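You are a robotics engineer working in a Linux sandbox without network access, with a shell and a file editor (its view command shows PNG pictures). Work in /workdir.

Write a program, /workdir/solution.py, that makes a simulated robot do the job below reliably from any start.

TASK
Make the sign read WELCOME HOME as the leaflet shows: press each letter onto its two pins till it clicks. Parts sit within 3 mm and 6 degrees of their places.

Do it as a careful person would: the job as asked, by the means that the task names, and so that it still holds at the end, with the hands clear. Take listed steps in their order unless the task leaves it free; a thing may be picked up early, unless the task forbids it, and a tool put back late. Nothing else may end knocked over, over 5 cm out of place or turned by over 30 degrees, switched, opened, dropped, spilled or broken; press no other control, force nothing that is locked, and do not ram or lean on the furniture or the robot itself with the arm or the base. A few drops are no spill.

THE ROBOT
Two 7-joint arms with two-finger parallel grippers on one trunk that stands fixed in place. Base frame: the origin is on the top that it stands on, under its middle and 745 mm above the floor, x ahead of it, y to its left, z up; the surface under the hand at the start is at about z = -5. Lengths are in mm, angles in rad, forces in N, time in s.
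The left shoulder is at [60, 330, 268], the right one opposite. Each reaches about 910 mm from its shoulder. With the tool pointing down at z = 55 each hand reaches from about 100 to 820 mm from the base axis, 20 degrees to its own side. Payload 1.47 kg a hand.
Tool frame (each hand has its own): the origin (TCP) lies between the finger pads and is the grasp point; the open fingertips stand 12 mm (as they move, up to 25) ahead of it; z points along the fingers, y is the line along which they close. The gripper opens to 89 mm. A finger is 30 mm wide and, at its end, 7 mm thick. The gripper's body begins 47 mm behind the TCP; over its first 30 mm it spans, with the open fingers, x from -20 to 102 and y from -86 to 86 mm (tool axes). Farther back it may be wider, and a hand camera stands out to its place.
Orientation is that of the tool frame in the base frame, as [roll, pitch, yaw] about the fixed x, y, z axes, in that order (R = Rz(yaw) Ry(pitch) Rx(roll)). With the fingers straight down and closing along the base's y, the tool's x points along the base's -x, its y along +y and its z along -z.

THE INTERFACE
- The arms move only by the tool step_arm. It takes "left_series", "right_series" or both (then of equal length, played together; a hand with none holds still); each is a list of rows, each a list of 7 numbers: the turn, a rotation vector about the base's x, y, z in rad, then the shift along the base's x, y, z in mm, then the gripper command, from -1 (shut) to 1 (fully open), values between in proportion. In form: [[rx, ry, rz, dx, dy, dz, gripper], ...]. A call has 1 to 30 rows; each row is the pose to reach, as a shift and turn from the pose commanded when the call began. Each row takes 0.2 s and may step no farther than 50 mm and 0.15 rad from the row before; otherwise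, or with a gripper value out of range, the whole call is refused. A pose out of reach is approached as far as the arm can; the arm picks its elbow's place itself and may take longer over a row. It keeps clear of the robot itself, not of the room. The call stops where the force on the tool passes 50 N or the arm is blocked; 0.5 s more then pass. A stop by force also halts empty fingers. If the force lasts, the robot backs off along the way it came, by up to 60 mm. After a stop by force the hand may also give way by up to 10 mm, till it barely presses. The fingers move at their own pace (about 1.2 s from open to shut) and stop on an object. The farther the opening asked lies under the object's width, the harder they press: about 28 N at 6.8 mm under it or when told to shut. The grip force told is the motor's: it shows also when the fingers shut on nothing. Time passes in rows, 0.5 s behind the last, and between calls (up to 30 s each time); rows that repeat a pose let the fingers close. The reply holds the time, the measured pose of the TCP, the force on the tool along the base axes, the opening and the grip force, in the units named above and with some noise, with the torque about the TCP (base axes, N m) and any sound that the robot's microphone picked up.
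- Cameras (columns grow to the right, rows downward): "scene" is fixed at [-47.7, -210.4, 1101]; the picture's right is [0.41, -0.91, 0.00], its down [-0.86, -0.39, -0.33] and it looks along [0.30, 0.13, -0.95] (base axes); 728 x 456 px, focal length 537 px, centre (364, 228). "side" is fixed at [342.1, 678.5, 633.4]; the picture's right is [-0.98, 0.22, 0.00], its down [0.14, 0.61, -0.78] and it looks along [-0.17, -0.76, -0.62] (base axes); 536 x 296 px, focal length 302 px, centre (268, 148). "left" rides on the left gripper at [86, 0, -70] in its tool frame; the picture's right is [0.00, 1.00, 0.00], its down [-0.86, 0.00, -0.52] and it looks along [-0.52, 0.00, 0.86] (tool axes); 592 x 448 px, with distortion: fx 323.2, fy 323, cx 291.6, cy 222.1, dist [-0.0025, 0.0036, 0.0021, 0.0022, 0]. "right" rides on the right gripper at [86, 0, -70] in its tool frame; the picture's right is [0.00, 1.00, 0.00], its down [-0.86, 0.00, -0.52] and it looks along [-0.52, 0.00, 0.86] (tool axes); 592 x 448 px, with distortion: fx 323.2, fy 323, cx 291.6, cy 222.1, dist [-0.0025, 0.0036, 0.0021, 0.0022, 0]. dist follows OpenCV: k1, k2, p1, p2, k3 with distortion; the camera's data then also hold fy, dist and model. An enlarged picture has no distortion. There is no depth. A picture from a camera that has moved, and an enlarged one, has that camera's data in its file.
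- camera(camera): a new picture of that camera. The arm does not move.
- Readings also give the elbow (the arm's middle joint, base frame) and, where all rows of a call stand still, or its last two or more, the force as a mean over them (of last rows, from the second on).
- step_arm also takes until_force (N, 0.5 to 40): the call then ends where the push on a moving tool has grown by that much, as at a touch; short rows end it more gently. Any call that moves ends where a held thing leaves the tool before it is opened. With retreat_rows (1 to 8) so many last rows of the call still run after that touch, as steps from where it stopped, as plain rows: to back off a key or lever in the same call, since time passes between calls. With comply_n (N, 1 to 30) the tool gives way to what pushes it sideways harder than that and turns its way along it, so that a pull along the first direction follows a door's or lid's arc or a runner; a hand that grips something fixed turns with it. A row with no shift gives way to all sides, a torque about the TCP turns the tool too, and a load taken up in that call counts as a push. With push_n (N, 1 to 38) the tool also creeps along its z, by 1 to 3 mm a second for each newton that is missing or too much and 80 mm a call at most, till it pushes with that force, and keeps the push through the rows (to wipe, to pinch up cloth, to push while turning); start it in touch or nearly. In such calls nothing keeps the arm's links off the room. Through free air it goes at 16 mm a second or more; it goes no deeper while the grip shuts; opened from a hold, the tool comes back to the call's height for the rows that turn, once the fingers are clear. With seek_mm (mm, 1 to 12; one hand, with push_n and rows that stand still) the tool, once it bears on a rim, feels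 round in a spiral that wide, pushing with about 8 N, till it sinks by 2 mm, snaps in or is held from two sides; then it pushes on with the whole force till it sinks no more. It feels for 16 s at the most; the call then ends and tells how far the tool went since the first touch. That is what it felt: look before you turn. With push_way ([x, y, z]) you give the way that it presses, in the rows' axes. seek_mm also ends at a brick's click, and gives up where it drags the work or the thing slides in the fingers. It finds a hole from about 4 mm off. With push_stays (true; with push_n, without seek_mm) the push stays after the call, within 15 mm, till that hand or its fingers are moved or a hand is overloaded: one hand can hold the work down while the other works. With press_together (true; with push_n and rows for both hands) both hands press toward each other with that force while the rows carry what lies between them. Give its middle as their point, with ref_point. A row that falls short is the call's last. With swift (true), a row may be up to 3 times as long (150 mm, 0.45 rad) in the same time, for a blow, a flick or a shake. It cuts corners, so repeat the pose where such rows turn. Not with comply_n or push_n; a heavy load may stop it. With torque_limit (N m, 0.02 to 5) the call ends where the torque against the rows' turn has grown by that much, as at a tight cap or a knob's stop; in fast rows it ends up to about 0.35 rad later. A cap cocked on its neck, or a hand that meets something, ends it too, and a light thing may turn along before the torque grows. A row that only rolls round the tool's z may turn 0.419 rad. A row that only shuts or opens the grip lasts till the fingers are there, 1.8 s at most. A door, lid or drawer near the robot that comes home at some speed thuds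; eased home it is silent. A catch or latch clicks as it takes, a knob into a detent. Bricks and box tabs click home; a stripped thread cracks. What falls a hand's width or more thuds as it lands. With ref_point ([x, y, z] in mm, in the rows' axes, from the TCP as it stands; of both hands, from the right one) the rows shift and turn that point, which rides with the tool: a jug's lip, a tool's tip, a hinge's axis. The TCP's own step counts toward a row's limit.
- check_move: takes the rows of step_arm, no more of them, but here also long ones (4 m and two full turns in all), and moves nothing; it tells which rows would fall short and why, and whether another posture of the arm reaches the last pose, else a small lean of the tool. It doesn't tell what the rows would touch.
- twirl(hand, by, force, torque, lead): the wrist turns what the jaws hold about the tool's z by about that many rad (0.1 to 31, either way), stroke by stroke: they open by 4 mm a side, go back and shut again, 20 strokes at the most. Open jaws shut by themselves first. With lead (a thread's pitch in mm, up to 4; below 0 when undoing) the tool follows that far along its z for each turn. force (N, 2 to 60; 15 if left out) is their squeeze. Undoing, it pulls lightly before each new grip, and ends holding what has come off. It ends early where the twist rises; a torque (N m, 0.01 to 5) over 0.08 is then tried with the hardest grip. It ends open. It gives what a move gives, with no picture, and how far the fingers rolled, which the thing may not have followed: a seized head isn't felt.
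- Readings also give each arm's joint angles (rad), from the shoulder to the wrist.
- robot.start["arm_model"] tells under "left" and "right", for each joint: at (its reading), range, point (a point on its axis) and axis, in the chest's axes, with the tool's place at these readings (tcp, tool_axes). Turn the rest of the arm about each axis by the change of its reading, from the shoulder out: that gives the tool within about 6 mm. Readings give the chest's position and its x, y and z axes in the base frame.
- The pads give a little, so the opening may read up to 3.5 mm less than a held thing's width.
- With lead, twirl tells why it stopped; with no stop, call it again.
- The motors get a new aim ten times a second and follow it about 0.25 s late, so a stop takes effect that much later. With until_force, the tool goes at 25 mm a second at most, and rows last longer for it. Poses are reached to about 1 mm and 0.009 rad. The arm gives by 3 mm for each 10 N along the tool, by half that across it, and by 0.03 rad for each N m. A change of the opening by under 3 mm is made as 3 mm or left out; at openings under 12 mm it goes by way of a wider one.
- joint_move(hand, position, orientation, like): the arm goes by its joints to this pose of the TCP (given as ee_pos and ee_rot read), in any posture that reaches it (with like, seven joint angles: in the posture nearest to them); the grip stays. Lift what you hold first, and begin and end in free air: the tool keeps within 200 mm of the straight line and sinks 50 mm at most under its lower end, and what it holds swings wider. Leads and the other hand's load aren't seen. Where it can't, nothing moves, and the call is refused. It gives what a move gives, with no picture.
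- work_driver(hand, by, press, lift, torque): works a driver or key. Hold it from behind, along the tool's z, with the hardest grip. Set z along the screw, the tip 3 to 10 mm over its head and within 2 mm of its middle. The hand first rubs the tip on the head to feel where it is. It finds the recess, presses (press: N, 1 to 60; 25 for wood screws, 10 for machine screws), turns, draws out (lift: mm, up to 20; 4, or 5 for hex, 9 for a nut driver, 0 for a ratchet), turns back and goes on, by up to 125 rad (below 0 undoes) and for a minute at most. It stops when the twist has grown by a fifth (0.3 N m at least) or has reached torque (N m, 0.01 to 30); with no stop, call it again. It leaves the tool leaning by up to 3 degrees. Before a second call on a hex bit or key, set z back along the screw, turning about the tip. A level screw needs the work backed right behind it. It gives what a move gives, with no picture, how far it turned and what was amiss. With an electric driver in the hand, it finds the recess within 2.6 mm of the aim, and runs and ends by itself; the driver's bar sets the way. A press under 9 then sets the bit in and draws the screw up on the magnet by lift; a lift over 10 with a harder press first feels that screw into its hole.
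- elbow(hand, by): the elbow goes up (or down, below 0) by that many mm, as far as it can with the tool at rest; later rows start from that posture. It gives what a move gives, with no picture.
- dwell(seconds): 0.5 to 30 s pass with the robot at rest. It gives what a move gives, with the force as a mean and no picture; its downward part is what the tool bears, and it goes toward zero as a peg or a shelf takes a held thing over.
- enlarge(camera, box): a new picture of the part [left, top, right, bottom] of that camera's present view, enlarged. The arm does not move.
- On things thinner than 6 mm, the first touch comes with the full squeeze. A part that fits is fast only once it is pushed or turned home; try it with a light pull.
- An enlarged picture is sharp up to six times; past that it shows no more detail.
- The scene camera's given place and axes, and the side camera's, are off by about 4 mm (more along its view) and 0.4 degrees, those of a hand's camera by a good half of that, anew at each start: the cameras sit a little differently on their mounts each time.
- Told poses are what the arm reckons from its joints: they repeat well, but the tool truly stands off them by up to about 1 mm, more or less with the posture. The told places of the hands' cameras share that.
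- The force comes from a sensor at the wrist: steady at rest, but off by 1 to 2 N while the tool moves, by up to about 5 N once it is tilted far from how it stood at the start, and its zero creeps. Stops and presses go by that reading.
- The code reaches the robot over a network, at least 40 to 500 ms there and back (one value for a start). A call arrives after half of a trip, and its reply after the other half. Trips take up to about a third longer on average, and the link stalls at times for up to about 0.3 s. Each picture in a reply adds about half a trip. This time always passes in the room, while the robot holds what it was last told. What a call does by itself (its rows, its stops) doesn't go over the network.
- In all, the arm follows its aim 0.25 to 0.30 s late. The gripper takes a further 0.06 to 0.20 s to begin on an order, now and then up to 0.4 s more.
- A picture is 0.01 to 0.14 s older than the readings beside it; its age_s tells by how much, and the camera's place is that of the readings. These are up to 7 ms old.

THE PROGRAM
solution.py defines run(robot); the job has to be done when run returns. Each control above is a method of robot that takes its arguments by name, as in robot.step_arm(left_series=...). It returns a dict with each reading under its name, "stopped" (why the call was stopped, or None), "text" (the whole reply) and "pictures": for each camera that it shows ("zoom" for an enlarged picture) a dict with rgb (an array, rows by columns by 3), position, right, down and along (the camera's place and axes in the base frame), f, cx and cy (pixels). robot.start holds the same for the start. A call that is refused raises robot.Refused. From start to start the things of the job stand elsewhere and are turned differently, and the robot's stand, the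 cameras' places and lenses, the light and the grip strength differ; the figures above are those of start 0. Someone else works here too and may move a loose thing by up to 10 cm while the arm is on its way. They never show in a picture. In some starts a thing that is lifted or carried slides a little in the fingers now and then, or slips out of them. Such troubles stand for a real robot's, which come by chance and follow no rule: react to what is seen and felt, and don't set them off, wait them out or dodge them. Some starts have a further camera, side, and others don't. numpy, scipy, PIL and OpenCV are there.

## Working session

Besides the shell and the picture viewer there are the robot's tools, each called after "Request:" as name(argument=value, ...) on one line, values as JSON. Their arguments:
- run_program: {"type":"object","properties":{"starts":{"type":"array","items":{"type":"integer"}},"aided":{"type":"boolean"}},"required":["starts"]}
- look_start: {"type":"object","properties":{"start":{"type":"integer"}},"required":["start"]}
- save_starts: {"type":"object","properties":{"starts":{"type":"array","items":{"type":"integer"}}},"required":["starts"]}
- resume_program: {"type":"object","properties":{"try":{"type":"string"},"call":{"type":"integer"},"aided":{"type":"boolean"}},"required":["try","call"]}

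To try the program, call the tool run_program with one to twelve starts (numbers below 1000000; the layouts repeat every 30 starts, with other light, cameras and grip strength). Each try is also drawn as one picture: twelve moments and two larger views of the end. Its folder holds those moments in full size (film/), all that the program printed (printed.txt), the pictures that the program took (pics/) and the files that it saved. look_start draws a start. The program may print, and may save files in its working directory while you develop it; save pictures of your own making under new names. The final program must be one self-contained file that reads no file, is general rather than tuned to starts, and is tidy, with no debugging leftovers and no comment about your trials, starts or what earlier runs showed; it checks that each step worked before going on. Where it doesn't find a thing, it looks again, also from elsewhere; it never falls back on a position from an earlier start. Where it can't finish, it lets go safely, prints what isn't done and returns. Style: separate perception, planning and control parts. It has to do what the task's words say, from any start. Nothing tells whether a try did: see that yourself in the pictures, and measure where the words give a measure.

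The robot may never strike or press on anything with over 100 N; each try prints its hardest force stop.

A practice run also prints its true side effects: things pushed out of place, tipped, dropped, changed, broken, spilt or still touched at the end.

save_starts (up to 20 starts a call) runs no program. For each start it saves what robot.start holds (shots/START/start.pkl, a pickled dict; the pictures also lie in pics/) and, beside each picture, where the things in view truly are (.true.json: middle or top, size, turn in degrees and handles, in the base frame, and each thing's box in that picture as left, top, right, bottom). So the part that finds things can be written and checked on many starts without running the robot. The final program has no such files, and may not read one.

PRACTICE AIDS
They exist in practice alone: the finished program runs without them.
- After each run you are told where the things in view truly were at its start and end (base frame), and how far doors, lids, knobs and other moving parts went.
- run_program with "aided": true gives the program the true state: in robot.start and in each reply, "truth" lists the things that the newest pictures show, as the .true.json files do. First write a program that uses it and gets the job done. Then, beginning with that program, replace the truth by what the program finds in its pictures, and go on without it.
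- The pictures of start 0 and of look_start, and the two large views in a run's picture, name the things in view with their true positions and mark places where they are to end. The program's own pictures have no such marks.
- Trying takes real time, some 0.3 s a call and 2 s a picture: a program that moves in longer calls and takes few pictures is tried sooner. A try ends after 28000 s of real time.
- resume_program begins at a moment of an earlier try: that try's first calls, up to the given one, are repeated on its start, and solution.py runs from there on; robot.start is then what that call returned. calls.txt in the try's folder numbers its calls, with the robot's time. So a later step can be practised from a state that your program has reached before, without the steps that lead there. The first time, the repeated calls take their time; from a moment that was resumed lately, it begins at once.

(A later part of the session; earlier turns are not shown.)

```bash
cd /workdir && cat src/11_arm.py src/30_plan.py
```

```text
# The right arm with all joints at zero, from its shoulder. The left arm is its mirror image.
SHOULDER = np.array([60.0, -330.0, 268.0])
JOINT_POINTS = np.array([(0, 0, 0), (0, 0, 0), (0, 0, 293), (52.5, 0, 293), (-25, 0, 635.5),
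                         (-25, 0, 635.5), (-101, 0, 732.5)], float)
TOOL_AT_ZERO = make_pose(np.diag([-1.0, -1.0, 1.0]), (-101, 0, 882.3))
JOINT_RANGE = np.array([(-3.054, 3.054), (-2.024, 2.059), (-3.054, 3.054), (-0.052, 3.159),
                        (-3.054, 3.054), (-1.658, 3.106), (-3.054, 3.054)])
MIRROR = {"left": np.array([1.0, -1.0, 1.0]), "right": np.ones(3)}
FINGERS_DOWN = np.diag([1.0, -1.0, -1.0, 1.0])
CAMERA_MOUNT = shift(86, 0, -70) @ turn((0, -0.545, 0)) @ shift(yaw=np.pi / 2)
CAMERA_FIELD = (0.88, 0.66)
PLATE_HALF = (76.0, 76.0, 10.0)

# Capsules (end, end, radius) that wrap the arm's foot and its first six links.
LINK_CAPSULES = [
    [((0, 0, -250), (0, 0, -120), 48), ((-70, -10, -236), (-70, 10, -236), 20)],
    [((0, 0, -95), (0, 0, -25), 48), ((0, -8, 0), (0, 35, 0), 49)],
    [((0, 72, 0), (0, 72, 108), 48), ((0, 36, 108), (0, 36, 108), 47), ((0, 0, 105), (0, 0, 185), 44)],
    [((0, 0, 215), (20, 0, 270), 44), ((52, 24, 293), (52, -30, 293), 45)],
    [((52, -70, 293), (-25, -66, 378), 44), ((-25, -33, 378), (-25, -33, 378), 43),
     ((-25, 0, 378), (-25, 0, 460), 43)],
    [((-25, -5, 485), (-25, -5, 485), 42), ((-25, -35, 515), (-25, -60, 555), 33),
     ((-25, -60, 585), (-25, -58, 635), 38)],
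    [((-25, -25, 635), (-25, 20, 635), 41), ((-63, 0, 640), (-63, 0, 640), 42),
     ((-101, 0, 630), (-101, 0, 700), 41)],
]
MAST_CAPSULES = [((0, 0, 0), (0, 0, 60), 49), ((-76, 0, 102), (40, 0, 102), 33),
                 ((-10, 0, 135), (-25, 0, 195), 27), ((-30, 0, 215), (-150, 0, 690), 22),
                 ((-140, -45, 800), (-140, 45, 800), 75)]


def beads(capsules, spacing=0.7):
    """Spheres, as rows (centre, radius), that fill the capsules."""
    rows = []
    for a, b, radius in capsules:
        count = 1 + int(np.ceil(np.linalg.norm(np.subtract(b, a)) / (spacing * radius)))
        rows += [(*centre, radius) for centre in np.linspace(a, b, count)]
    return np.array(rows, float)


LINK_SPHERES = [beads(capsules) for capsules in LINK_CAPSULES]
LINK_STARTS = np.cumsum([0] + [len(spheres) for spheres in LINK_SPHERES])
MAST_SPHERES = beads(MAST_CAPSULES, 0.9)


def hand_spheres(opening):
    """Spheres that wrap the gripper and its camera, in the tool's frame."""
    tip, pad = finger_reach(opening), opening / 2
    half = [(x, pad + 3.6, tip - back, 3.9) for x in (-12, -6, 0, 6, 12) for back in (3.9, 12)]
    half += [(x, pad + 10.5, tip - back, 3.9) for x in (-4.5, 4.5) for back in (12.6, 18)]
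    half += [(x, pad + 6, tip - back, 8) for x in (-8, 8) for back in (24, 35)]
    half += [(0, pad + 13, tip - 50, 18), (0, pad + 25, tip - 72, 18), (0, 28, -70, 24), (0, 18, -102, 36),
             (0, 40, -165, 14)]
    middle = [(0, 0, -70, 24), (0, 0, -135, 39), (0, 0, -160, 39),
              (92, 0, -83, 22), (66, 0, -100, 13), (48, 0, -112, 13)]
    return np.concatenate([half, np.array(half) * (1, -1, 1, 1), middle])


def link_frames(joints):
    """Axes and shifts that carry each part of the right arm from zero to the given postures."""
    axes = np.broadcast_to(np.eye(3), (len(joints), 3, 3))
    frames = [(axes, np.broadcast_to(SHOULDER, (len(joints), 3)))]
    for k, point in enumerate(JOINT_POINTS):
        axes, place = frames[-1]
        turned = axes @ (rot_y if k % 2 else rot_z)(joints[:, k])
        frames.append((turned, place + (axes - turned) @ point))
    return frames


def mirror_pose(hand, pose):
    sign = np.r_[MIRROR[hand], 1.0]
    return pose * sign * sign[:, None]


def tool_poses(hand, joints):
    axes, place = link_frames(joints)[-1]
    poses = np.tile(np.eye(4), (len(joints), 1, 1))
    poses[:, :3, :3], poses[:, :3, 3] = axes, place
    return mirror_pose(hand, poses @ TOOL_AT_ZERO)


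def arm_spheres(hand, joints, tool_spheres):
    """Centres (posture by sphere) and radii of the spheres of an arm and of what rides on its tool."""
    riding = np.c_[apply(TOOL_AT_ZERO, tool_spheres[:, :3] * MIRROR[hand]), tool_spheres[:, 3]]
    parts = LINK_SPHERES + [riding]
    centres = [part[:, :3] @ axes.transpose(0, 2, 1) + place[:, None]
               for part, (axes, place) in zip(parts, link_frames(joints))]
    return np.concatenate(centres, 1) * MIRROR[hand], np.concatenate(parts)[:, 3]


def standing_spheres(hand, joints, opening=FULL_OPENING):
    centres, radii = arm_spheres(hand, np.array([joints]), hand_spheres(opening))
    return np.c_[centres[0], radii]


def robot_spheres(reading):
    """Spheres that wrap the whole robot as it stands in a reading."""
    return np.concatenate([MAST_SPHERES] + [
        standing_spheres(hand, reading[hand + "_joint angles"], reading[hand + "_grip_width"]) for hand in HANDS])


# ======================================================================================
# Planning
# ======================================================================================

def postures(hand, pose, spare=0.07):
    """Postures that reach a pose, sampled along the last joint's range."""
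    pose = mirror_pose(hand, pose) @ inverse(TOOL_AT_ZERO)
    upper, fore = JOINT_POINTS[3], JOINT_POINTS[4] - JOINT_POINTS[3]
    q7 = np.arange(-3.0, 3.0, 0.025)
    wrist = pose[:3, :3] @ rot_z(-q7)
    reach = apply(pose, JOINT_POINTS[6]) - SHOULDER + wrist @ (JOINT_POINTS[5] - JOINT_POINTS[6])
    length = np.linalg.norm(reach, axis=1)
    ahead, hinge, found = reach / length[:, None], wrist[:, :, 1], []
    with np.errstate(invalid="ignore", divide="ignore"):
        q4 = np.arccos((length ** 2 - upper @ upper - fore @ fore) / (2 * np.sqrt(upper @ upper * (fore @ fore))))
        q4 += np.arctan2(upper[0], upper[2]) - np.arctan2(fore[0], fore[2])
        bent = upper + rot_y(q4) @ fore
        slant = np.arctan2(bent[:, 0], bent[:, 2])
        along = (hinge * ahead).sum(1)
        across = hinge - along[:, None] * ahead
        size = np.linalg.norm(across, axis=1, keepdims=True)
        cosine = -(along / np.tan(q4 - slant))[:, None] / size
        for swing, side in itertools.product((1, -1), repeat=2):
            out = (cosine * across + swing * np.sqrt(1 - cosine ** 2) * np.cross(ahead, across)) / size
            arm = np.stack([out, np.cross(ahead, out), ahead], -1) @ rot_y(-slant)
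            rest = (arm @ rot_y(q4)).transpose(0, 2, 1) @ wrist
            found.append(np.c_[np.arctan2(side * arm[:, 1, 2], side * arm[:, 0, 2]), side * np.arccos(arm[:, 2, 2]),
                               np.arctan2(side * arm[:, 2, 1], -side * arm[:, 2, 0]), q4,
                               np.arctan2(-rest[:, 0, 1], rest[:, 1, 1]),
                               np.arctan2(-rest[:, 2, 0], rest[:, 2, 2]), q7])
    found = np.concatenate(found)
    return found[room_to_turn(found).min(1) > spare]


def room_to_turn(joints):
    return np.minimum(joints - JOINT_RANGE[:, 0], JOINT_RANGE[:, 1] - joints)


def strain(joints):
    """How awkward postures are: a swung elbow, a twisted wrist, joints near their ends."""
    swing = link_frames(joints)[3][0][:, 2, 1]
    near_ends = np.maximum(0.35 - room_to_turn(joints), 0).sum(1)
    return 3 * np.abs(swing) + 0.7 * np.abs(joints[:, 2]) + np.abs(joints[:, 4]) + 8 * near_ends


def agility(joints):
    """How far a posture is from one in which the tool cannot move in some direction."""
    poses = tool_poses("right", joints + np.r_[np.zeros((1, 7)), 1e-4 * np.eye(7)])
    rates = [np.r_[(pose - poses[0])[:3, 3] / 400, turn_between(poses[0], pose)] for pose in poses[1:]]
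    return 1e4 * np.linalg.svd(rates, compute_uv=False)[-1]


def figure(joints):
    """Where the elbow, the wrist and the hand's camera stand; much alike for postures that look alike."""
    frames = link_frames(joints)
    marks = ((1, (0, 20, 0)), (3, (52, -60, 293)), (5, (-25, -100, 635)), (7, (-187, 0, 812)))
    return np.concatenate([frames[link][0] @ point + frames[link][1] for link, point in marks], 1)


def unlikeness(these, those):
    """For each pair of postures, about how far the arm's parts stand apart."""
    return spatial.distance.cdist(figure(np.atleast_2d(these)), figure(np.atleast_2d(those)))


def gaps(centres, radii, others, other_radii):
    """Gaps between the spheres of each posture and other spheres."""
    squares = ((centres ** 2).sum(-1)[..., None] + (others ** 2).sum(-1)[..., None, :]
               - 2 * centres @ np.swapaxes(others, -1, -2))
    return np.sqrt(np.maximum(squares, 0)) - radii[:, None] - other_radii


class Room:
    """The free space of one arm while the other one stands still."""

    SELF_MARGIN, MAST_MARGIN, ARM_MARGIN, WALL_MARGIN = 6.0, 4.0, 20.0, 25.0
    LINK_MARGIN, FINGER_MARGIN, LEAFLET_MARGIN = 8.0, 1.0, 5.0

    def __init__(self, hand, world, other_joints, without=None):
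        self.hand, self.level = hand, world.table[2, 3]
        self.robot = np.r_[MAST_SPHERES + (0, 0, 0, self.MAST_MARGIN),
                           standing_spheres(OTHER[hand], other_joints) + (0, 0, 0, self.ARM_MARGIN)]
        self.leaflet = world.leaflet_body()
        self.walls = np.concatenate(world.walls())
        self.low_things = world.low_things(without)
        self.pin_tops = apply(world.board, world.free_pins() + (0, 0, PIN_HEIGHT - 2.5))

    def clearance(self, joints, riding):
        """For each posture, the room to spare round the arm, and that round the fingertips and their load."""
        centres, radii = arm_spheres(self.hand, joints, riding)
        spare = [gaps(centres[:, LINK_STARTS[far]:], radii[LINK_STARTS[far]:], centres[:, near], radii[near]).min((1, 2))
                 - self.SELF_MARGIN
                 for near, far in ((np.s_[:LINK_STARTS[3]], 5), (np.s_[LINK_STARTS[3]:LINK_STARTS[6]], 7))]
        centres, radii = centres[:, LINK_STARTS[2]:], radii[LINK_STARTS[2]:]
        spare.append(gaps(centres, radii, self.robot[:, :3], self.robot[:, 3]).min((1, 2)))
        spare.append((distance_to(self.leaflet, centres) - radii).min(1) - self.LEAFLET_MARGIN)
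        spare.append(((centres @ self.walls[:, :3].T - self.walls[:, 3]).min(2) - radii).min(1) - self.WALL_MARGIN)
        ground = centres[..., 2] - self.level
        low = ground - radii < 80
        points = centres[low]
        to_pins = np.maximum(points[:, None] - self.pin_tops, (-np.inf, -np.inf, 0))
        ground[low] = np.min([ground[low], np.linalg.norm(to_pins, axis=2).min(1, initial=99.0) - 2.5]
                             + [distance_to(thing, points) for thing in self.low_things], 0)
        ground, slim = ground - radii, radii < 10
        spare.append(ground[:, ~slim].min(1) - self.LINK_MARGIN)
        return np.min(spare, 0), ground[:, slim].min(1) - self.FINGER_MARGIN

    def stance(self, poses, opening, near=None):
        """The best way to take the tool along a short run of poses, or None.

        With `near`, the arm has to begin in about that posture.
        """
        chain = [postures(self.hand, poses[0])]
        if near is not None:
            jumps = unlikeness(near, chain[0])[0]
            chain[0] = chain[0][jumps == jumps.min(initial=120.0)]
        else:
            chain[0] = chain[0][strain(chain[0]).argsort()]
            chain[0] = chain[0][np.sort(np.unique((chain[0] / 0.3).round(), axis=0, return_index=True)[1])]
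        for pose in poses[1:]:
            options = postures(self.hand, pose) if len(chain[0]) else []
            if not len(options):
                return None
            jumps = spatial.distance.cdist(chain[-1], options)
            jumps = np.minimum(jumps, np.where(np.abs(chain[-1][:, 1:2]) < 0.2, unlikeness(chain[-1], options) / 200, 9))
            chain = [part[jumps.min(1) < 0.6] for part in chain + [options[jumps.argmin(1)]]]
        costs = np.max([strain(part) for part in chain], 0)
        order, best, riding = costs.argsort(), None, hand_spheres(opening)
        for batch in np.split(order, range(1, len(order), 12)):
            if not len(batch) or best and best.cost < costs[batch[0]] + 0.1:
                break
            joints = np.concatenate([part[batch] for part in chain])
            arm, tips = (spare.reshape(len(chain), -1).min(0) for spare in self.clearance(joints, riding))
            totals = np.where(np.minimum(arm, tips) > 0, costs[batch] + 6 * np.maximum(1 - arm / 20, 0) ** 2, np.inf)
            if totals.min() < (best.cost if best else np.inf):
                best = Stance(self.hand, poses, chain[0][batch[totals.argmin()]], float(totals.min()))
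        return best

    def sees(self, joints, points):
        """Which points the hand's camera has in clear view from a posture."""
        camera = tool_poses(self.hand, joints[None])[0] @ CAMERA_MOUNT
        local, rays = apply(inverse(camera), points), points - camera[:3, 3]
        spheres = np.r_[self.robot, standing_spheres(self.hand, joints)] - (*camera[:3, 3], 0)
        spheres = spheres[np.linalg.norm(spheres[:, :3], axis=1) > 65]
        shares = np.clip(rays @ spheres[:, :3].T / (rays ** 2).sum(1, keepdims=True), 0, 1)
        passing = np.linalg.norm(shares[..., None] * rays[:, None] - spheres[:, :3], axis=2) - spheres[:, 3]
        trail = camera[:3, 3] + np.linspace(0, 1, 20)[:, None, None] * rays
        return ((np.abs(local[:, :2]) + 30 < local[:, 2:] * CAMERA_FIELD).all(1) & (passing > 25 * shares).all(1)
                & (distance_to(self.leaflet, trail).min(0) > 10) & (-rays[:, 2] > 0.6 * np.linalg.norm(rays, axis=1)))


@dataclass
class Stance:
    """A run of tool poses, and the posture in which the arm begins it."""
    hand: str
    poses: list
    joints: np.ndarray
    cost: float


class Router:
    """Finds postures between which an arm can move its joints evenly without touching anything."""

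    SPARE = 10.0

    def __init__(self, room, riding, start, goal, care=0):
        """With more `care`, the route has shorter legs and may take another way."""
        self.room, self.riding, self.ends, self.care = room, riding, np.array([start, goal]), care
        self.end_spare = np.minimum(*room.clearance(self.ends, riding)) - 1.0
        self.random = np.random.default_rng(care)

    def route(self):
        direct = (self.level_route(lift) for lift in (0, 50, 130, 260)[self.care // 2:])
        route = next((route for route in direct if all(map(self.free, route, route[1:]))), None)
        route = self.shorten(route or self.search())
        return [stop for a, b in zip(route, route[1:]) for stop in self.legs(a, b)]

    def free(self, a, b):
        count = 2 + int(np.abs(b - a) @ (60, 60, 40, 40, 20, 20, 8))
        steps = np.linspace(a, b, count)
        for joints in (steps[4::8], steps):
            away = np.linalg.norm(joints[:, None] - self.ends, axis=2)
            needed = np.minimum(self.SPARE, (self.end_spare + 25 * away).min(1))
            if len(joints) and (np.minimum(*self.room.clearance(joints, self.riding)) < needed).any():
                return False
        return True

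    def level_route(self, lift):
        """A route on which the tool keeps its height, or keeps `lift` above it."""
        shares = np.linspace(0, 1, 6)[slice(None) if lift else slice(1, -1)]
        between = self.ends[0] + shares[:, None] * (self.ends[1] - self.ends[0])
        heights = np.interp(shares, (0, 1), tool_poses(self.room.hand, self.ends)[:, 2, 3]) + lift
        route = [self.ends[0]]
        for joints, pose, height in zip(between, tool_poses(self.room.hand, between), heights):
            pose[2, 3] = height
            options = postures(self.room.hand, pose)
            jumps = np.linalg.norm(options - joints, axis=1)
            route.append(options[jumps.argmin()] if jumps.min(initial=9.0) < 0.5 + lift / 200 else joints)
        return route + [self.ends[1]]

    def search(self):
        """Grows a random tree from either end until the two meet."""
        trees = [[[end]] for end in self.ends]
        for count in range(1500):
            grown, other = trees[count % 2], trees[1 - count % 2]
            aim = self.ends[0] + self.random.random(7) * (self.ends[1] - self.ends[0])
            aim = grown[self.random.integers(len(grown))][-1] if count % 4 < 2 else aim
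            aim = np.clip(aim + self.random.normal(0, 0.4, 7), *(JOINT_RANGE + (0.1, -0.1)).T)
            branch = min(grown, key=lambda path: np.linalg.norm(path[-1] - aim))
            stride = self.random.uniform(0.15, 1.0) / np.linalg.norm(aim - branch[-1])
            tip = branch[-1] + min(1.0, stride) * (aim - branch[-1])
            if self.free(branch[-1], tip):
                grown.append(branch + [tip])
                partner = min(other, key=lambda path: np.linalg.norm(path[-1] - tip))
                if self.free(tip, partner[-1]):
                    return (grown[-1] + partner[::-1])[::1 - 2 * (count % 2)]
        raise Trouble("no free way for the arm")

    def shorten(self, route):
        kept, at = [route[0]], 0
        while at < len(route) - 1:
            at = next(k for k in range(len(route) - 1, at, -1) if k == at + 1 or self.free(route[at], route[k]))
            kept.append(route[at])
        return kept

    def legs(self, a, b):
        """Stops up to b, so close that the tool keeps near the straight line and the robot finds each posture."""
        places = tool_poses(self.room.hand, np.linspace(a, b, 13))[:, :3, 3]
        bulge = np.linalg.norm(places - np.linspace(places[0], places[-1], 13), axis=1).max()
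        stride = np.abs(b - a)[:6].max() * (1 + self.care)
        if bulge < 120 and places[:, 2].min() > places[[0, -1], 2].min() - 30 and stride < max(0.2, 18 * agility(b) ** 2):
            return [b]
        middle = max((a + share * (b - a) for share in (0.5, 0.35, 0.65)), key=lambda stop: min(agility(stop), 0.25))
        return self.legs(a, middle) + self.legs(middle, b)


@dataclass(frozen=True, eq=False)
class Hold:
    """A way to hold a letter: `tool` is the tool's pose in the letter's frame."""
    shape: Shape
    hand: str
    grip: Grip
    tool: np.ndarray
    cost: float
    play: float

    @property
    def wide(self):
        """The opening with which the fingers come down round the letter."""
        return self.grip.width + self.play + 12 * self.grip.in_notch

    @property
    def loose(self):
        """The opening with which they let go of it."""
        return self.grip.width + 7


def ways_to_hold(shape):
    leans = ((0.0, 0.0), (0.2, 1.5), (-0.2, 1.5), (0.4, 3.5), (-0.4, 3.5))
    bites = ((13.0, 14.0, 0.0), (13.0, 7.0, 1.2), (8.0, 7.0, 3.0))
    holds = []
    for hand, grip, flip, (lean, lean_cost), (depth, play, bite_cost) in itertools.product(
            HANDS, shape.grips, (0, np.pi), leans, bites):
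        if not lean or depth > 10 and not grip.in_notch:
            tips = shift(grip.x, grip.y, 15 * abs(np.sin(lean)) - depth, flip + grip.across * np.pi / 2)
            tool = tips @ shift(x=-12 * lean) @ turn((0, lean, 0)) @ shift(z=finger_reach(grip.width)) @ FINGERS_DOWN
            holds.append(Hold(shape, hand, grip, tool, grip.cost + lean_cost + bite_cost, play))
    return sorted(holds, key=lambda hold: hold.cost)


HOLDS = {shape: ways_to_hold(shape) for shape in SHAPES.values()}


class Planner:
    """Chooses letters, holds, stances and places to look from. The idle arm is taken to be parked."""

    CARRY_HEIGHT, ENTRY_HEIGHT = 52.0, 23.0
    REGRIP_COST = 4.0

    def __init__(self, world, joints):
        self.world = world
        self.penalties = {}
        self.parking = {hand: self.parking_posture(Room(hand, world, joints[OTHER[hand]])) for hand in HANDS}

    def room(self, hand, without=None):
        return Room(hand, self.world, self.parking[OTHER[hand]], without)

    @staticmethod
    def parking_posture(room):
        stances = []
        for outward in (1.2, 0.9, 0.6, 0.3, 0.0, -0.3, -0.6):
            pose = shift(*SHOULDER[:2], 0, -outward) @ shift(250, 0, 300) @ FINGERS_DOWN
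            stance = room.stance([mirror_pose(room.hand, pose)], FULL_OPENING)
            if stance:
                stances.append((stance.cost - outward / 2, stance.joints))
        if not stances:
            raise Trouble("no room to park an arm")
        return min(stances, key=lambda option: option[0])[1]

    def shun(self, hold):
        self.penalties[hold] = self.penalties.get(hold, 0.0) + 2.5

    def table_stance(self, room, hold, pose, opening, near=None):
        """For taking a letter that lies in a pose, or for laying it down there."""
        tool = pose @ hold.tool
        return room.stance([tool @ shift(z=-share * self.CARRY_HEIGHT) for share in (1, 0.5, 0)], opening, near)

    def hover_pose(self, tool, slot):
        """From here the camera sees the slot's pins just ahead of the letter in the fingers."""
        raised = shift(z=self.CARRY_HEIGHT - BOARD_THICKNESS) @ tool
        eye, ray = (raised @ CAMERA_MOUNT)[:3, 3], raised[:3, :3] @ (-0.29, 0, 1)
        pins = apply(self.world.board, slot.pins.mean(0))
        return shift(*(pins - eye - ray * (pins[2] - eye[2]) / ray[2])) @ raised

    def board_stance(self, room, hold, slot):
        """For putting a held letter on its pins."""
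        if tilt_of(hold.tool) > 0.3:
            return None
        tools = [self.world.seat(slot) @ shift(yaw=yaw) @ hold.tool for yaw in slot.shape.fits]
        stances = [room.stance([self.hover_pose(tool, slot), shift(z=self.ENTRY_HEIGHT) @ tool, tool], hold.loose)
                   for tool in tools]
        return min(filter(None, stances), key=lambda stance: stance.cost, default=None)

    def press_stance(self, slot, share, hand):
        """For pressing on a mounted letter with shut fingers, so far along the line between its pins."""
        first, second = slot.shape.holes
        spot = self.world.seat(slot) @ shift(*(first + share * (second - first)), 0, np.arctan2(*(second - first)[::-1]))
        for lean in (0.0, 0.25, -0.25):
            options = []
            for room, yaw in itertools.product(map(lambda side: self.room(side, slot), HANDS), np.arange(8) * np.pi / 4):
                tips = spot @ shift(yaw=yaw)
                if share in (0, 1) or not lean and abs(np.sin(yaw)) < 0.1:
                    tool = tips @ turn((0, lean, 0)) @ shift(-15 * np.sign(lean), 0, finger_reach(0.0)) @ FINGERS_DOWN
                    stance = room.stance([shift(z=height) @ tool for height in (36, 2)], 0.0)
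                    if stance:
                        options.append((stance.cost + abs(np.sin(yaw)) + 2 * (room.hand != hand), stance))
            if options:
                return min(options, key=lambda option: option[0])[1]
        return None

    def mounting_costs(self, slot):
        """What it takes to put the slot's letter on in each hold, leaving out those not worth it."""
        rooms, costs = {hand: self.room(hand) for hand in HANDS}, {}
        for hold in HOLDS[slot.shape]:
            if 0.5 * hold.cost < min(costs.values(), default=np.inf) + 0.4 * self.REGRIP_COST:
                stance = self.board_stance(rooms[hold.hand], hold, slot)
                if stance:
                    costs[hold] = stance.cost + 0.5 * hold.cost + self.penalties.get(hold, 0.0)
        if not costs:
            raise Trouble("its pins are out of reach")
        return costs

    def pick(self, slot):
        """The cheapest (cost, letter, hold, stance) that gets a letter on its way to a slot, or None."""
        mounting = self.mounting_costs(slot)
        least = min(mounting.values())
        onward = {hold: hold.cost + self.penalties.get(hold, 0.0) + min(mounting.get(hold, np.inf) - least, self.REGRIP_COST)
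                  for hold in HOLDS[slot.shape]}
        best = None
        for letter in self.world.loose:
            if letter.shape is slot.shape:
                rooms = {hand: self.room(hand, letter) for hand in HANDS}
                distance = apart(letter.pose, self.world.seat(slot)) / 500 if self.world.on_table(letter.pose) else -50
                for hold in sorted(onward, key=onward.get):
                    if best and best[0] < distance + onward[hold]:
                        break
                    stance = self.table_stance(rooms[hold.hand], hold, letter.pose, hold.wide)
                    if stance and (not best or distance + onward[hold] + stance.cost < best[0]):
                        best = (distance + onward[hold] + stance.cost, letter, hold, stance)
        return best

    def free_spots(self, hands, near):
        """Bare spots of the table, those first that the given hands reach with ease."""
        world = self.world
        spots = at_height(world.cells[~world.unseen, :2], world.table[2, 3] + LETTER_THICKNESS)
        space = np.min([distance_to(thing, spots) for thing in world.low_things() + [world.leaflet_body()]], 0)
        space = np.minimum(space, (TABLE_HALF - np.abs(apply(inverse(world.table), spots)[:, :2])).min(1))
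        costs = np.linalg.norm(spots - near, axis=1) / 400 + np.maximum(70 - space, 0) / 20
        for hand in hands:
            reach = np.linalg.norm((spots - SHOULDER * MIRROR[hand])[:, :2], axis=1)
            costs += np.maximum(np.abs(reach - 420) - 150, 0) / 25
        chosen = []
        for k in costs.argsort():
            if space[k] > 44 and all(np.linalg.norm(spots[k] - spot) > 50 for spot in chosen):
                chosen.append(spots[k])
        return chosen[:16]

    def lay_down(self, hold, near, slot=None):
        """(pose, stance) for laying a held letter on the table, so that it can go on to a slot from there."""
        mounting = self.mounting_costs(slot) if slot else {}
        takers = sorted((taker for taker in mounting if taker.play > 10), key=mounting.get)[:4]
        rooms, best = {hand: self.room(hand) for hand in HANDS}, (np.inf, None, None)
        for rank, spot in enumerate(self.free_spots({hold.hand} | {taker.hand for taker in takers[:1]}, near)):
            if best[0] < 0.6 + 0.3 * rank:
                break
            for yaw in np.arange(8) * np.pi / 4:
                pose = shift(*spot, yaw)
                stance = self.table_stance(rooms[hold.hand], hold, pose, hold.loose)
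                if stance and stance.cost < best[0]:
                    nexts = [(taker, self.table_stance(rooms[taker.hand], taker, pose, taker.wide)) for taker in takers]
                    costs = [found.cost + 3 * (mounting[taker] - mounting[takers[0]]) for taker, found in nexts if found]
                    best = min(best, (stance.cost + min(costs, default=np.inf if slot else 0.0), pose, stance),
                               key=lambda option: option[0])
        if best[1] is None:
            raise Trouble("no bare spot to lay it on")
        return best[1:]

    def viewpoints(self, target, points, weights, distance, hands=HANDS):
        """Stances from which a hand's camera looks at a target, those first that show most of the points."""
        options = []
        for room in map(self.room, hands):
            for yaw, slant in grid(np.arange(8) * np.pi / 4, (0.15, 0.5)):
                tool = (shift(*target, yaw + yaw_of(self.world.board)) @ shift(np.sin(slant) * distance, 0, np.cos(slant) * distance)
                        @ FINGERS_DOWN @ shift(*-CAMERA_MOUNT[:3, 3]))
                stance = room.stance([tool], FULL_OPENING)
                share = weights @ room.sees(stance.joints, points) / weights.sum() if stance else 0.0
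                if share > 0:
                    options.append((0.06 * stance.cost + 0.1 * slant - share, stance))
        return [stance for _, stance in sorted(options, key=lambda option: option[0])]
```

```bash
cd /workdir && cat src/40_control.py src/50_task.py
```

```text
# ======================================================================================
# Control
# ======================================================================================

class Arms:
    """Moves the arms, and keeps their latest readings, what they hold and the sounds heard."""

    SHUT = 0.0

    def __init__(self, robot):
        self.robot, self.reading = robot, robot.start
        self.asked = {hand: self.opening(hand) for hand in HANDS}
        self.load = None
        self.sounds = ""

    def tool(self, hand):
        return make_pose(Rotation.from_euler("xyz", self.reading[hand + "_ee_rot"]).as_matrix(),
                         self.reading[hand + "_ee_pos"])

    def joints(self, hand):
        return np.array(self.reading[hand + "_joint angles"])

    def opening(self, hand):
        return float(self.reading[hand + "_grip_width"])

    def load_pose(self):
        return self.tool(self.load.hand) @ inverse(self.load.tool)

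    def load_is_lost(self):
        return self.load is not None and self.opening(self.load.hand) < self.load.grip.width - 8

    def clicked(self):
        return "snap" in self.sounds or "click" in self.sounds

    def call(self, control, **arguments):
        """Runs one of the robot's controls; tells why it stopped early, if it did."""
        try:
            self.reading = control(**arguments)
        except self.robot.Refused as refusal:
            raise Refusal(f"the robot refused a move: {refusal}") from None
        self.sounds += str(self.reading.get("heard", ""))
        if self.reading.get('heard'): print('  heard', self.reading['heard'])  #DBG
        if self.reading['stopped'] and 'as much as' not in self.reading['stopped'] and 'sank and bears' not in self.reading['stopped']: print('  STOP', self.reading['time_s'], self.reading['stopped'][:150])  #DBG
        if self.load_is_lost():
            raise Trouble("it slipped out of the fingers")
        return self.reading["stopped"]

    def rest(self):
        self.call(self.robot.dwell, seconds=0.5)

    def step(self, hand, change, count, **options):
        """Turns and shifts the tool by `change` in so many even rows."""
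        command = min(1.0, 2 * self.asked[hand] / FULL_OPENING - 1)
        rows = [[float(v) * (k + 1) / count for v in change] + [command] for k in range(count)]
        return self.call(self.robot.step_arm, **{hand + "_series": rows}, **options)

    def set_fingers(self, hand, opening):
        if abs(opening - self.asked[hand]) > 1.0:
            self.asked[hand] = opening
            self.step(hand, np.zeros(6), 1)

    def way_to(self, hand, pose):
        now = self.tool(hand)
        return np.r_[turn_between(now, pose), pose[:3, 3] - now[:3, 3]]

    def head_for(self, hand, pose, stride, **options):
        way = self.way_to(hand, pose)
        count = np.ceil(max(np.linalg.norm(way[:3]) / 0.1, np.linalg.norm(way[3:]) / stride, 1))
        return self.step(hand, way, int(min(count, 30)), **options)

    def expect_free(self, stopped):
        """Checks the outcome of a move that was to touch nothing."""
        if stopped and "left the tool" in stopped:
            self.rest()
        elif stopped:
            raise Trouble(stopped)

    def glide(self, hand, pose, within=3.0):
        """Takes the tool straight to a pose nearby, through free air."""
        for _ in range(4):
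            if np.linalg.norm(self.way_to(hand, pose) * (30, 30, 90, 1, 1, 0.3)) < within:
                return
            self.expect_free(self.head_for(hand, pose, 15.0))
        if np.linalg.norm(self.way_to(hand, pose)[3:]) > 3.0:
            raise Trouble("the arm falls short of a pose")

    def feel_toward(self, hand, pose, force, stride=2.5):
        """Moves slowly toward a pose till the push grows by `force`; tells how far short of it the tool is."""
        self.head_for(hand, pose, stride, until_force=force)
        return float(np.linalg.norm(self.way_to(hand, pose)[3:]))

    def seek(self, hand, force, reach):
        """Pushes down and feels round in a spiral till the load sinks in."""
        self.step(hand, np.zeros(6), 2, push_n=force, seek_mm=reach, push_way=[0, 0, -1])

    def go_by_joints(self, hand, joints):
        pose = tool_poses(hand, joints[None])[0]
        q0 = self.joints(hand)  #DBG
        self.expect_free(self.call(self.robot.joint_move, hand=hand, like=joints.tolist(), position=pose[:3, 3].tolist(),
                                   orientation=Rotation.from_matrix(pose[:3, :3]).as_euler("xyz").tolist()))
        print('   jm', hand, pose[:3, 3].round(), joints, 'off', unlikeness(self.joints(hand), joints).max().round(), 'dq', np.abs(q0 - joints).max().round(2), 't', self.reading['time_s'])  #DBG


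# ======================================================================================
# Task
# ======================================================================================

class Job:
    TOUCH_FORCE, SEEK_FORCE, GRIP_PRESS, TIP_PRESS = 5.0, 12.0, 17.0, 38.0
    TRIES = 10

    def __init__(self, robot):
        self.arms = Arms(robot)
        self.eyes = Eyes(robot, self.arms)
        self.world = self.eyes.world
        self.planner = Planner(self.world, {hand: self.arms.joints(hand) for hand in HANDS})
        self.clicked = set()

    # Getting about

    def move(self, hand, goal):
        """Takes an arm to a posture, planning anew where a leg is refused or ends off the route."""
        arms = self.arms
        riding = hand_spheres(arms.opening(hand))
        if arms.load and arms.load.hand == hand:
            riding = np.r_[riding, arms.load.shape.spheres(inverse(arms.load.tool))]
        for care in range(5):
            if unlikeness(arms.joints(hand), goal).item() < 8:
                return
            room = Room(hand, self.world, arms.joints(OTHER[hand]))
            if all(self.reach(hand, stop) for stop in Router(room, riding, arms.joints(hand), goal, care).route()):
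                return
        raise Trouble("the arm does not take the posture asked")

    def reach(self, hand, joints):
        try:
            self.arms.go_by_joints(hand, joints)
        except Refusal:
            print('  REFUSED', self.arms.joints(hand), joints, agility(joints))  #DBG
            return False
        return unlikeness(self.arms.joints(hand), joints).item() < 60

    def park(self, hand):
        if unlikeness(self.arms.joints(hand), self.planner.parking[hand]).item() > 40:
            self.move(hand, self.planner.parking[hand])

    def go_to(self, stance):
        self.park(OTHER[stance.hand])
        self.move(stance.hand, stance.joints)

    def rise(self, hand):
        """Takes a hand that is down among the things straight up to where it travels."""
        tool = self.arms.tool(hand)
        lack = self.world.table[2, 3] + self.planner.CARRY_HEIGHT + 25 - tool[2, 3]
        if lack > 6:
            self.arms.glide(hand, shift(z=lack) @ tool)

    # Looking

    def look_at(self, spot, distance):
        """Brings a hand's camera over a spot; tells which hand that is, if any."""
        points = spot + at_height(np.r_[circle(30, 6), circle(80, 6)])
        for stance in self.planner.viewpoints(spot, points, np.ones(len(points)), distance)[:1]:
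            self.go_to(stance)
            self.arms.set_fingers(stance.hand, FULL_OPENING)
            return stance.hand
        return None

    def survey_board(self, ways_round=(0.0,)):
        pins = apply(self.world.board, self.world.free_pins())
        stances = self.planner.viewpoints(pins.mean(0), pins, np.ones(len(pins)), 270)[:6]
        for stance in sorted(stances, key=lambda stance: bool(self.arms.load) and stance.hand == self.arms.load.hand):
            self.go_to(stance)
            if self.eyes.locate_board(stance.hand, ways_round):
                return True
        return False

    def find_board_anew(self, ways_round=(0.0,)):
        for hand in HANDS:
            self.park(hand)
        self.eyes.spot_board()
        if not self.survey_board(ways_round):
            raise Trouble("the board's pins are not to be seen")

    def search(self, shape):
        """Looks for a letter: over what is unseen of the table, then on the board, then everywhere again."""
        world = self.world
        if self.scan_table(shape):
            return
        for x in (-140, 0, 140):
            if self.find_fallen(shape, apply(world.board, (x, 0, 0))):
                return
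        world.unseen[:] = True
        for hand in HANDS:
            self.park(hand)
        self.eyes.look("scene")
        if not self.scan_table(shape):
            raise Trouble("no such letter is to be seen")

    def scan_table(self, shape):
        world = self.world
        for _ in range(14):
            cells = world.cells[world.unseen]
            if world.loose_of(shape) or not len(cells):
                break
            weights = np.exp(-np.linalg.norm(cells - world.board[:3, 3], axis=1) / 200)
            target = cells[(np.exp(-(spatial.distance.cdist(cells, cells) / 100) ** 2) @ weights).argmax()]
            print(' search', shape.name, len(cells), target)  #DBG
            for stance in self.planner.viewpoints(target, cells, weights, 300)[:1]:
                self.go_to(stance)
                self.arms.set_fingers(stance.hand, FULL_OPENING)
                self.eyes.look(stance.hand)
            world.unseen &= np.linalg.norm(world.cells - target, axis=1) > 45
        return bool(world.loose_of(shape))

    def find_fallen(self, shape, spot, distance=230):
        """Looks round a spot for one more letter of a shape, however it lies."""
        known = len(self.world.loose_of(shape))
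        hand = self.look_at(spot, distance)
        if hand:
            self.eyes.look_for_fallen(hand, shape, spot)
        return len(self.world.loose_of(shape)) > known

    def measure_load(self):
        """Sees how the letter lies in the fingers now; returns the picture."""
        arms, load = self.arms, self.arms.load
        view = self.eyes.close_up(load.hand)
        tool = arms.tool(load.hand)
        pose, support = find_held_letter(view, load.shape, tool, arms.opening(load.hand), arms.load_pose())
        print('  held', round(support, 2), (load.tool @ inverse(tool) @ pose)[:3, 3], np.degrees(turn_between(np.eye(4), load.tool @ inverse(tool) @ pose)), 'w', self.arms.opening(load.hand))  #DBG
        if support < 0.6:
            raise Trouble("it does not show in the fingers")
        arms.load = replace(load, tool=inverse(pose) @ tool)
        return view

    # Handling letters

    def pick(self, slot):
        world, planner, arms = self.world, self.planner, self.arms
        for _ in range(8):
            self.search(slot.shape)
            plan = planner.pick(slot)
            vague = [letter for letter in world.loose_of(slot.shape) if letter.detail < 1.0]
            if not plan and vague:
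                vague[0].detail = 1.0
                self.eyes.look(self.look_at(vague[0].pose[:3, 3], 220) or "scene")
                continue
            if not plan:
                raise Trouble("the fingers cannot get round it")
            cost, letter, hold, stance = plan
            print(' pick', letter.pose[:3, 3], round(np.degrees(yaw_of(letter.pose))), hold.hand, hold.shape.grips.index(hold.grip), 'lean', round(tilt_of(hold.tool), 1), 'play', hold.play, 'cost', round(cost, 1), round(stance.cost, 1))  #DBG
            if arms.asked[hold.hand] > hold.wide:
                arms.set_fingers(hold.hand, hold.wide)
            try:
                self.go_to(stance)
                arms.set_fingers(hold.hand, hold.wide)
                self.eyes.look(hold.hand)
                for seen in world.loose_of(slot.shape):
                    pose = seen.shape.nearest_fit(seen.pose, letter.pose)
                    if seen is not letter and apart(pose, letter.pose) < 20 and angle_between(pose, letter.pose) < 0.2:
                        print('  seen', pose[:3, 3], round(seen.support, 2), round(tilt_of(pose), 3))  #DBG
                        stance = planner.table_stance(planner.room(hold.hand, seen), hold, pose, hold.wide, arms.joints(hold.hand))
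                        if stance:
                            return self.grasp(seen, hold, stance)
                if letter in world.loose:
                    raise Trouble("it does not show from over it")
            except Trouble:
                planner.shun(hold)
                raise
        raise Trouble("it does not stay where it was seen")

    def grasp(self, letter, hold, stance):
        arms, hand = self.arms, hold.hand
        above, halfway, down = stance.poses
        arms.glide(hand, halfway, 1.5)
        if arms.feel_toward(hand, down, self.TOUCH_FORCE, 4.0) < 4.0:
            arms.set_fingers(hand, arms.SHUT)
            print('  grip', round(arms.opening(hand) - hold.grip.width, 1), arms.reading[hand + '_finger_force'], 'F', arms.reading[hand + '_wrist_force'], 'off', arms.way_to(hand, down)[3:])  #DBG
            if abs(arms.opening(hand) - hold.grip.width) < 3.5:
                arms.load = hold
                self.world.loose.remove(letter)
            else:
                arms.set_fingers(hand, hold.wide)
        arms.glide(hand, above)
        if not arms.load:
            raise Trouble("the fingers did not get hold of it")

    def let_go(self):
        load, self.arms.load = self.arms.load, None
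        self.arms.set_fingers(load.hand, load.loose)

    def lay_down(self, slot=None):
        """Lays the held letter on the table; with a slot, so that it can be taken in a hold that suits it."""
        arms, hand, shape = self.arms, self.arms.load.hand, self.arms.load.shape
        pose, stance = self.planner.lay_down(arms.load, arms.tool(hand)[:3, 3], slot)
        print(' lay', pose[:3, 3], round(stance.cost, 1))  #DBG
        self.go_to(stance)
        with contextlib.suppress(Trouble):
            self.measure_load()
        tool = pose @ arms.load.tool
        arms.glide(hand, shift(z=30) @ tool)
        if arms.feel_toward(hand, shift(z=-4) @ tool, 3.0) > 15:
            self.world.unseen |= np.linalg.norm(self.world.cells - pose[:3, 3], axis=1) < 70
            raise Trouble("something lies where it was to go")
        self.world.loose.append(Letter(shape, pose, detail=1.0))
        self.let_go()
        arms.glide(hand, arms.tool(hand) @ shift(z=-self.planner.CARRY_HEIGHT))

    def mount(self, slot, stance):
        """Lines the held letter up with its pins, slides it onto them and pushes it down."""
        arms, hand = self.arms, stance.hand
        print(' mount', round(stance.cost, 1))  #DBG
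        self.go_to(stance)
        seat = self.eyes.locate_seat(self.measure_load(), slot)
        if seat is None:
            self.find_board_anew()
            raise Trouble("its pins were not where they had been")
        seat = slot.shape.nearest_fit(seat, arms.load_pose())
        tool = seat @ arms.load.tool
        arms.glide(hand, shift(z=self.planner.ENTRY_HEIGHT) @ tool, 0.8)
        print('  above', arms.way_to(hand, tool) * (57, 57, 57, 1, 1, 1))  #DBG
        arms.sounds = ""
        arms.feel_toward(hand, shift(z=-3) @ tool, self.TOUCH_FORCE, 2.0)
        for _ in range(2):
            print('  down', (inverse(tool) @ arms.tool(hand))[:3, 3])  #DBG
            if 3.5 < (arms.tool(hand) - tool)[2, 3] < PIN_HEIGHT + 3.5:
                arms.seek(hand, self.SEEK_FORCE, 3.0)
            else: break  #DBG
        if (arms.tool(hand) - tool)[2, 3] > 5.5:
            raise Trouble("it does not slide onto its pins")
        arms.feel_toward(hand, shift(z=-12) @ arms.tool(hand), self.GRIP_PRESS, 1.5)
        print('  pressed', (inverse(tool) @ arms.tool(hand))[:3, 3], np.degrees(turn_between(tool, arms.tool(hand))), arms.reading[hand + '_wrist_force'], bool(arms.reading['stopped']))  #DBG
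        if not arms.clicked():
            self.measure_load()
            if apart(arms.load_pose(), seat) > 3.5 or angle_between(arms.load_pose(), seat) > 0.1:
                raise Trouble("it came down beside its pins")
        self.world.filled.append(slot)
        self.let_go()
        self.rise(hand)

    def press(self, slot, hand):
        """Presses on a letter that sits on its pins till it clicks: between the pins, then over each."""
        arms = self.arms
        for share in (0.5, 0, 1, 0, 1):
            if arms.clicked() and (share != 0.5 or not ALWAYS_PRESS):
                break
            stance = self.planner.press_stance(slot, share, hand)
            if stance:
                arms.set_fingers(stance.hand, arms.SHUT)
                self.go_to(stance)
                arms.glide(stance.hand, shift(z=10) @ stance.poses[1])
                arms.feel_toward(stance.hand, shift(z=-24) @ stance.poses[1], self.TIP_PRESS, 1.2)
                print('  tip press', share, stance.hand, arms.way_to(stance.hand, stance.poses[1])[3:], arms.reading[stance.hand + '_wrist_force'], bool(arms.reading['stopped']))  #DBG
                arms.glide(stance.hand, stance.poses[0])
        if arms.clicked():
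            self.clicked.add(slot)
        else: print('  NO CLICK')  #DBG

    # The leaflet's steps

    def advance(self, slot, regrip):
        """Takes the next step toward having a slot's letter clicked onto its pins."""
        arms, planner = self.arms, self.planner
        if slot not in self.world.filled:
            if not arms.load:
                self.pick(slot)
            stance = None if regrip else planner.board_stance(planner.room(arms.load.hand), arms.load, slot)
            if not stance or stance.cost > min(planner.mounting_costs(slot).values()) + planner.REGRIP_COST:
                self.lay_down(slot)
                return False
            self.mount(slot, stance)
        self.press(slot, min(HANDS, key=lambda hand: apart(arms.tool(hand), self.world.seat(slot))))
        return True

    def recover(self):
        """Gets the hands clear after a trouble, and looks for a letter that has slipped out."""
        arms, lost = self.arms, None
        if arms.load_is_lost():
            lost, spot, arms.load = arms.load, arms.load_pose()[:3, 3], None
        for hand in HANDS:
            self.rise(hand)
        if lost:
            spot[2] = self.world.table[2, 3] + LETTER_THICKNESS
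            any(self.find_fallen(lost.shape, spot, distance) for distance in (230, 170))

    def fill(self, slot):
        misses = 0
        for _ in range(self.TRIES):
            try:
                self.recover()
                misses = misses if self.arms.load else 0
                if self.advance(slot, regrip=misses >= 3):
                    return
            except Trouble as trouble:
                print(f"{slot.shape.name}: {trouble}", self.arms.reading['time_s'])
                misses += 1

    def put_away(self):
        """Lays down what is still held, and takes both hands clear."""
        for _ in range(3):
            with contextlib.suppress(Trouble):
                self.recover()
                if self.arms.load:
                    self.lay_down()
                for hand in HANDS:
                    self.park(hand)
                return

    def inspect(self):
        """The slots whose letters are seen to sit in their places."""
        world, good = self.world, []
        for distance in (260, 200, 160):
            doubtful = [slot for slot in world.filled if slot not in good]
            if doubtful:
                spots = np.array([world.seat(slot)[:3, 3] for slot in doubtful])
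                for stance in self.planner.viewpoints(spots.mean(0), spots, np.ones(len(spots)), distance)[:1]:
                    self.go_to(stance)
                    self.arms.set_fingers(stance.hand, FULL_OPENING)
                    view = self.eyes.view(stance.hand)
                    good += [slot for slot in doubtful if self.eyes.shows_mounted(view, slot)]
        return good

    def begin(self):
        either_way = (0.0, np.pi)
        if not self.survey_board(either_way):
            self.find_board_anew(either_way)
        self.eyes.locate_leaflet()
        print('board', self.world.board[:3, 3], np.degrees(yaw_of(self.world.board)), 'leaflet', self.world.leaflet[:3, 3], ''.join(l.shape.name for l in self.world.loose))  #DBG

    def work(self):
        for slot in SLOTS:
            if slot not in self.clicked:
                print('SLOT', slot.shape.name, self.arms.reading['time_s'])  #DBG
                self.fill(slot)
                if self.arms.load:
                    self.put_away()
        good = self.inspect()
        print('RESULT', len(good), len(self.clicked), self.arms.reading['time_s'])  #DBG


def run(robot):
    job = Job(robot)
    try:
        job.begin()
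        job.work()
    except Trouble as trouble:
        print(f"Not done: {trouble}")
    job.put_away()
```

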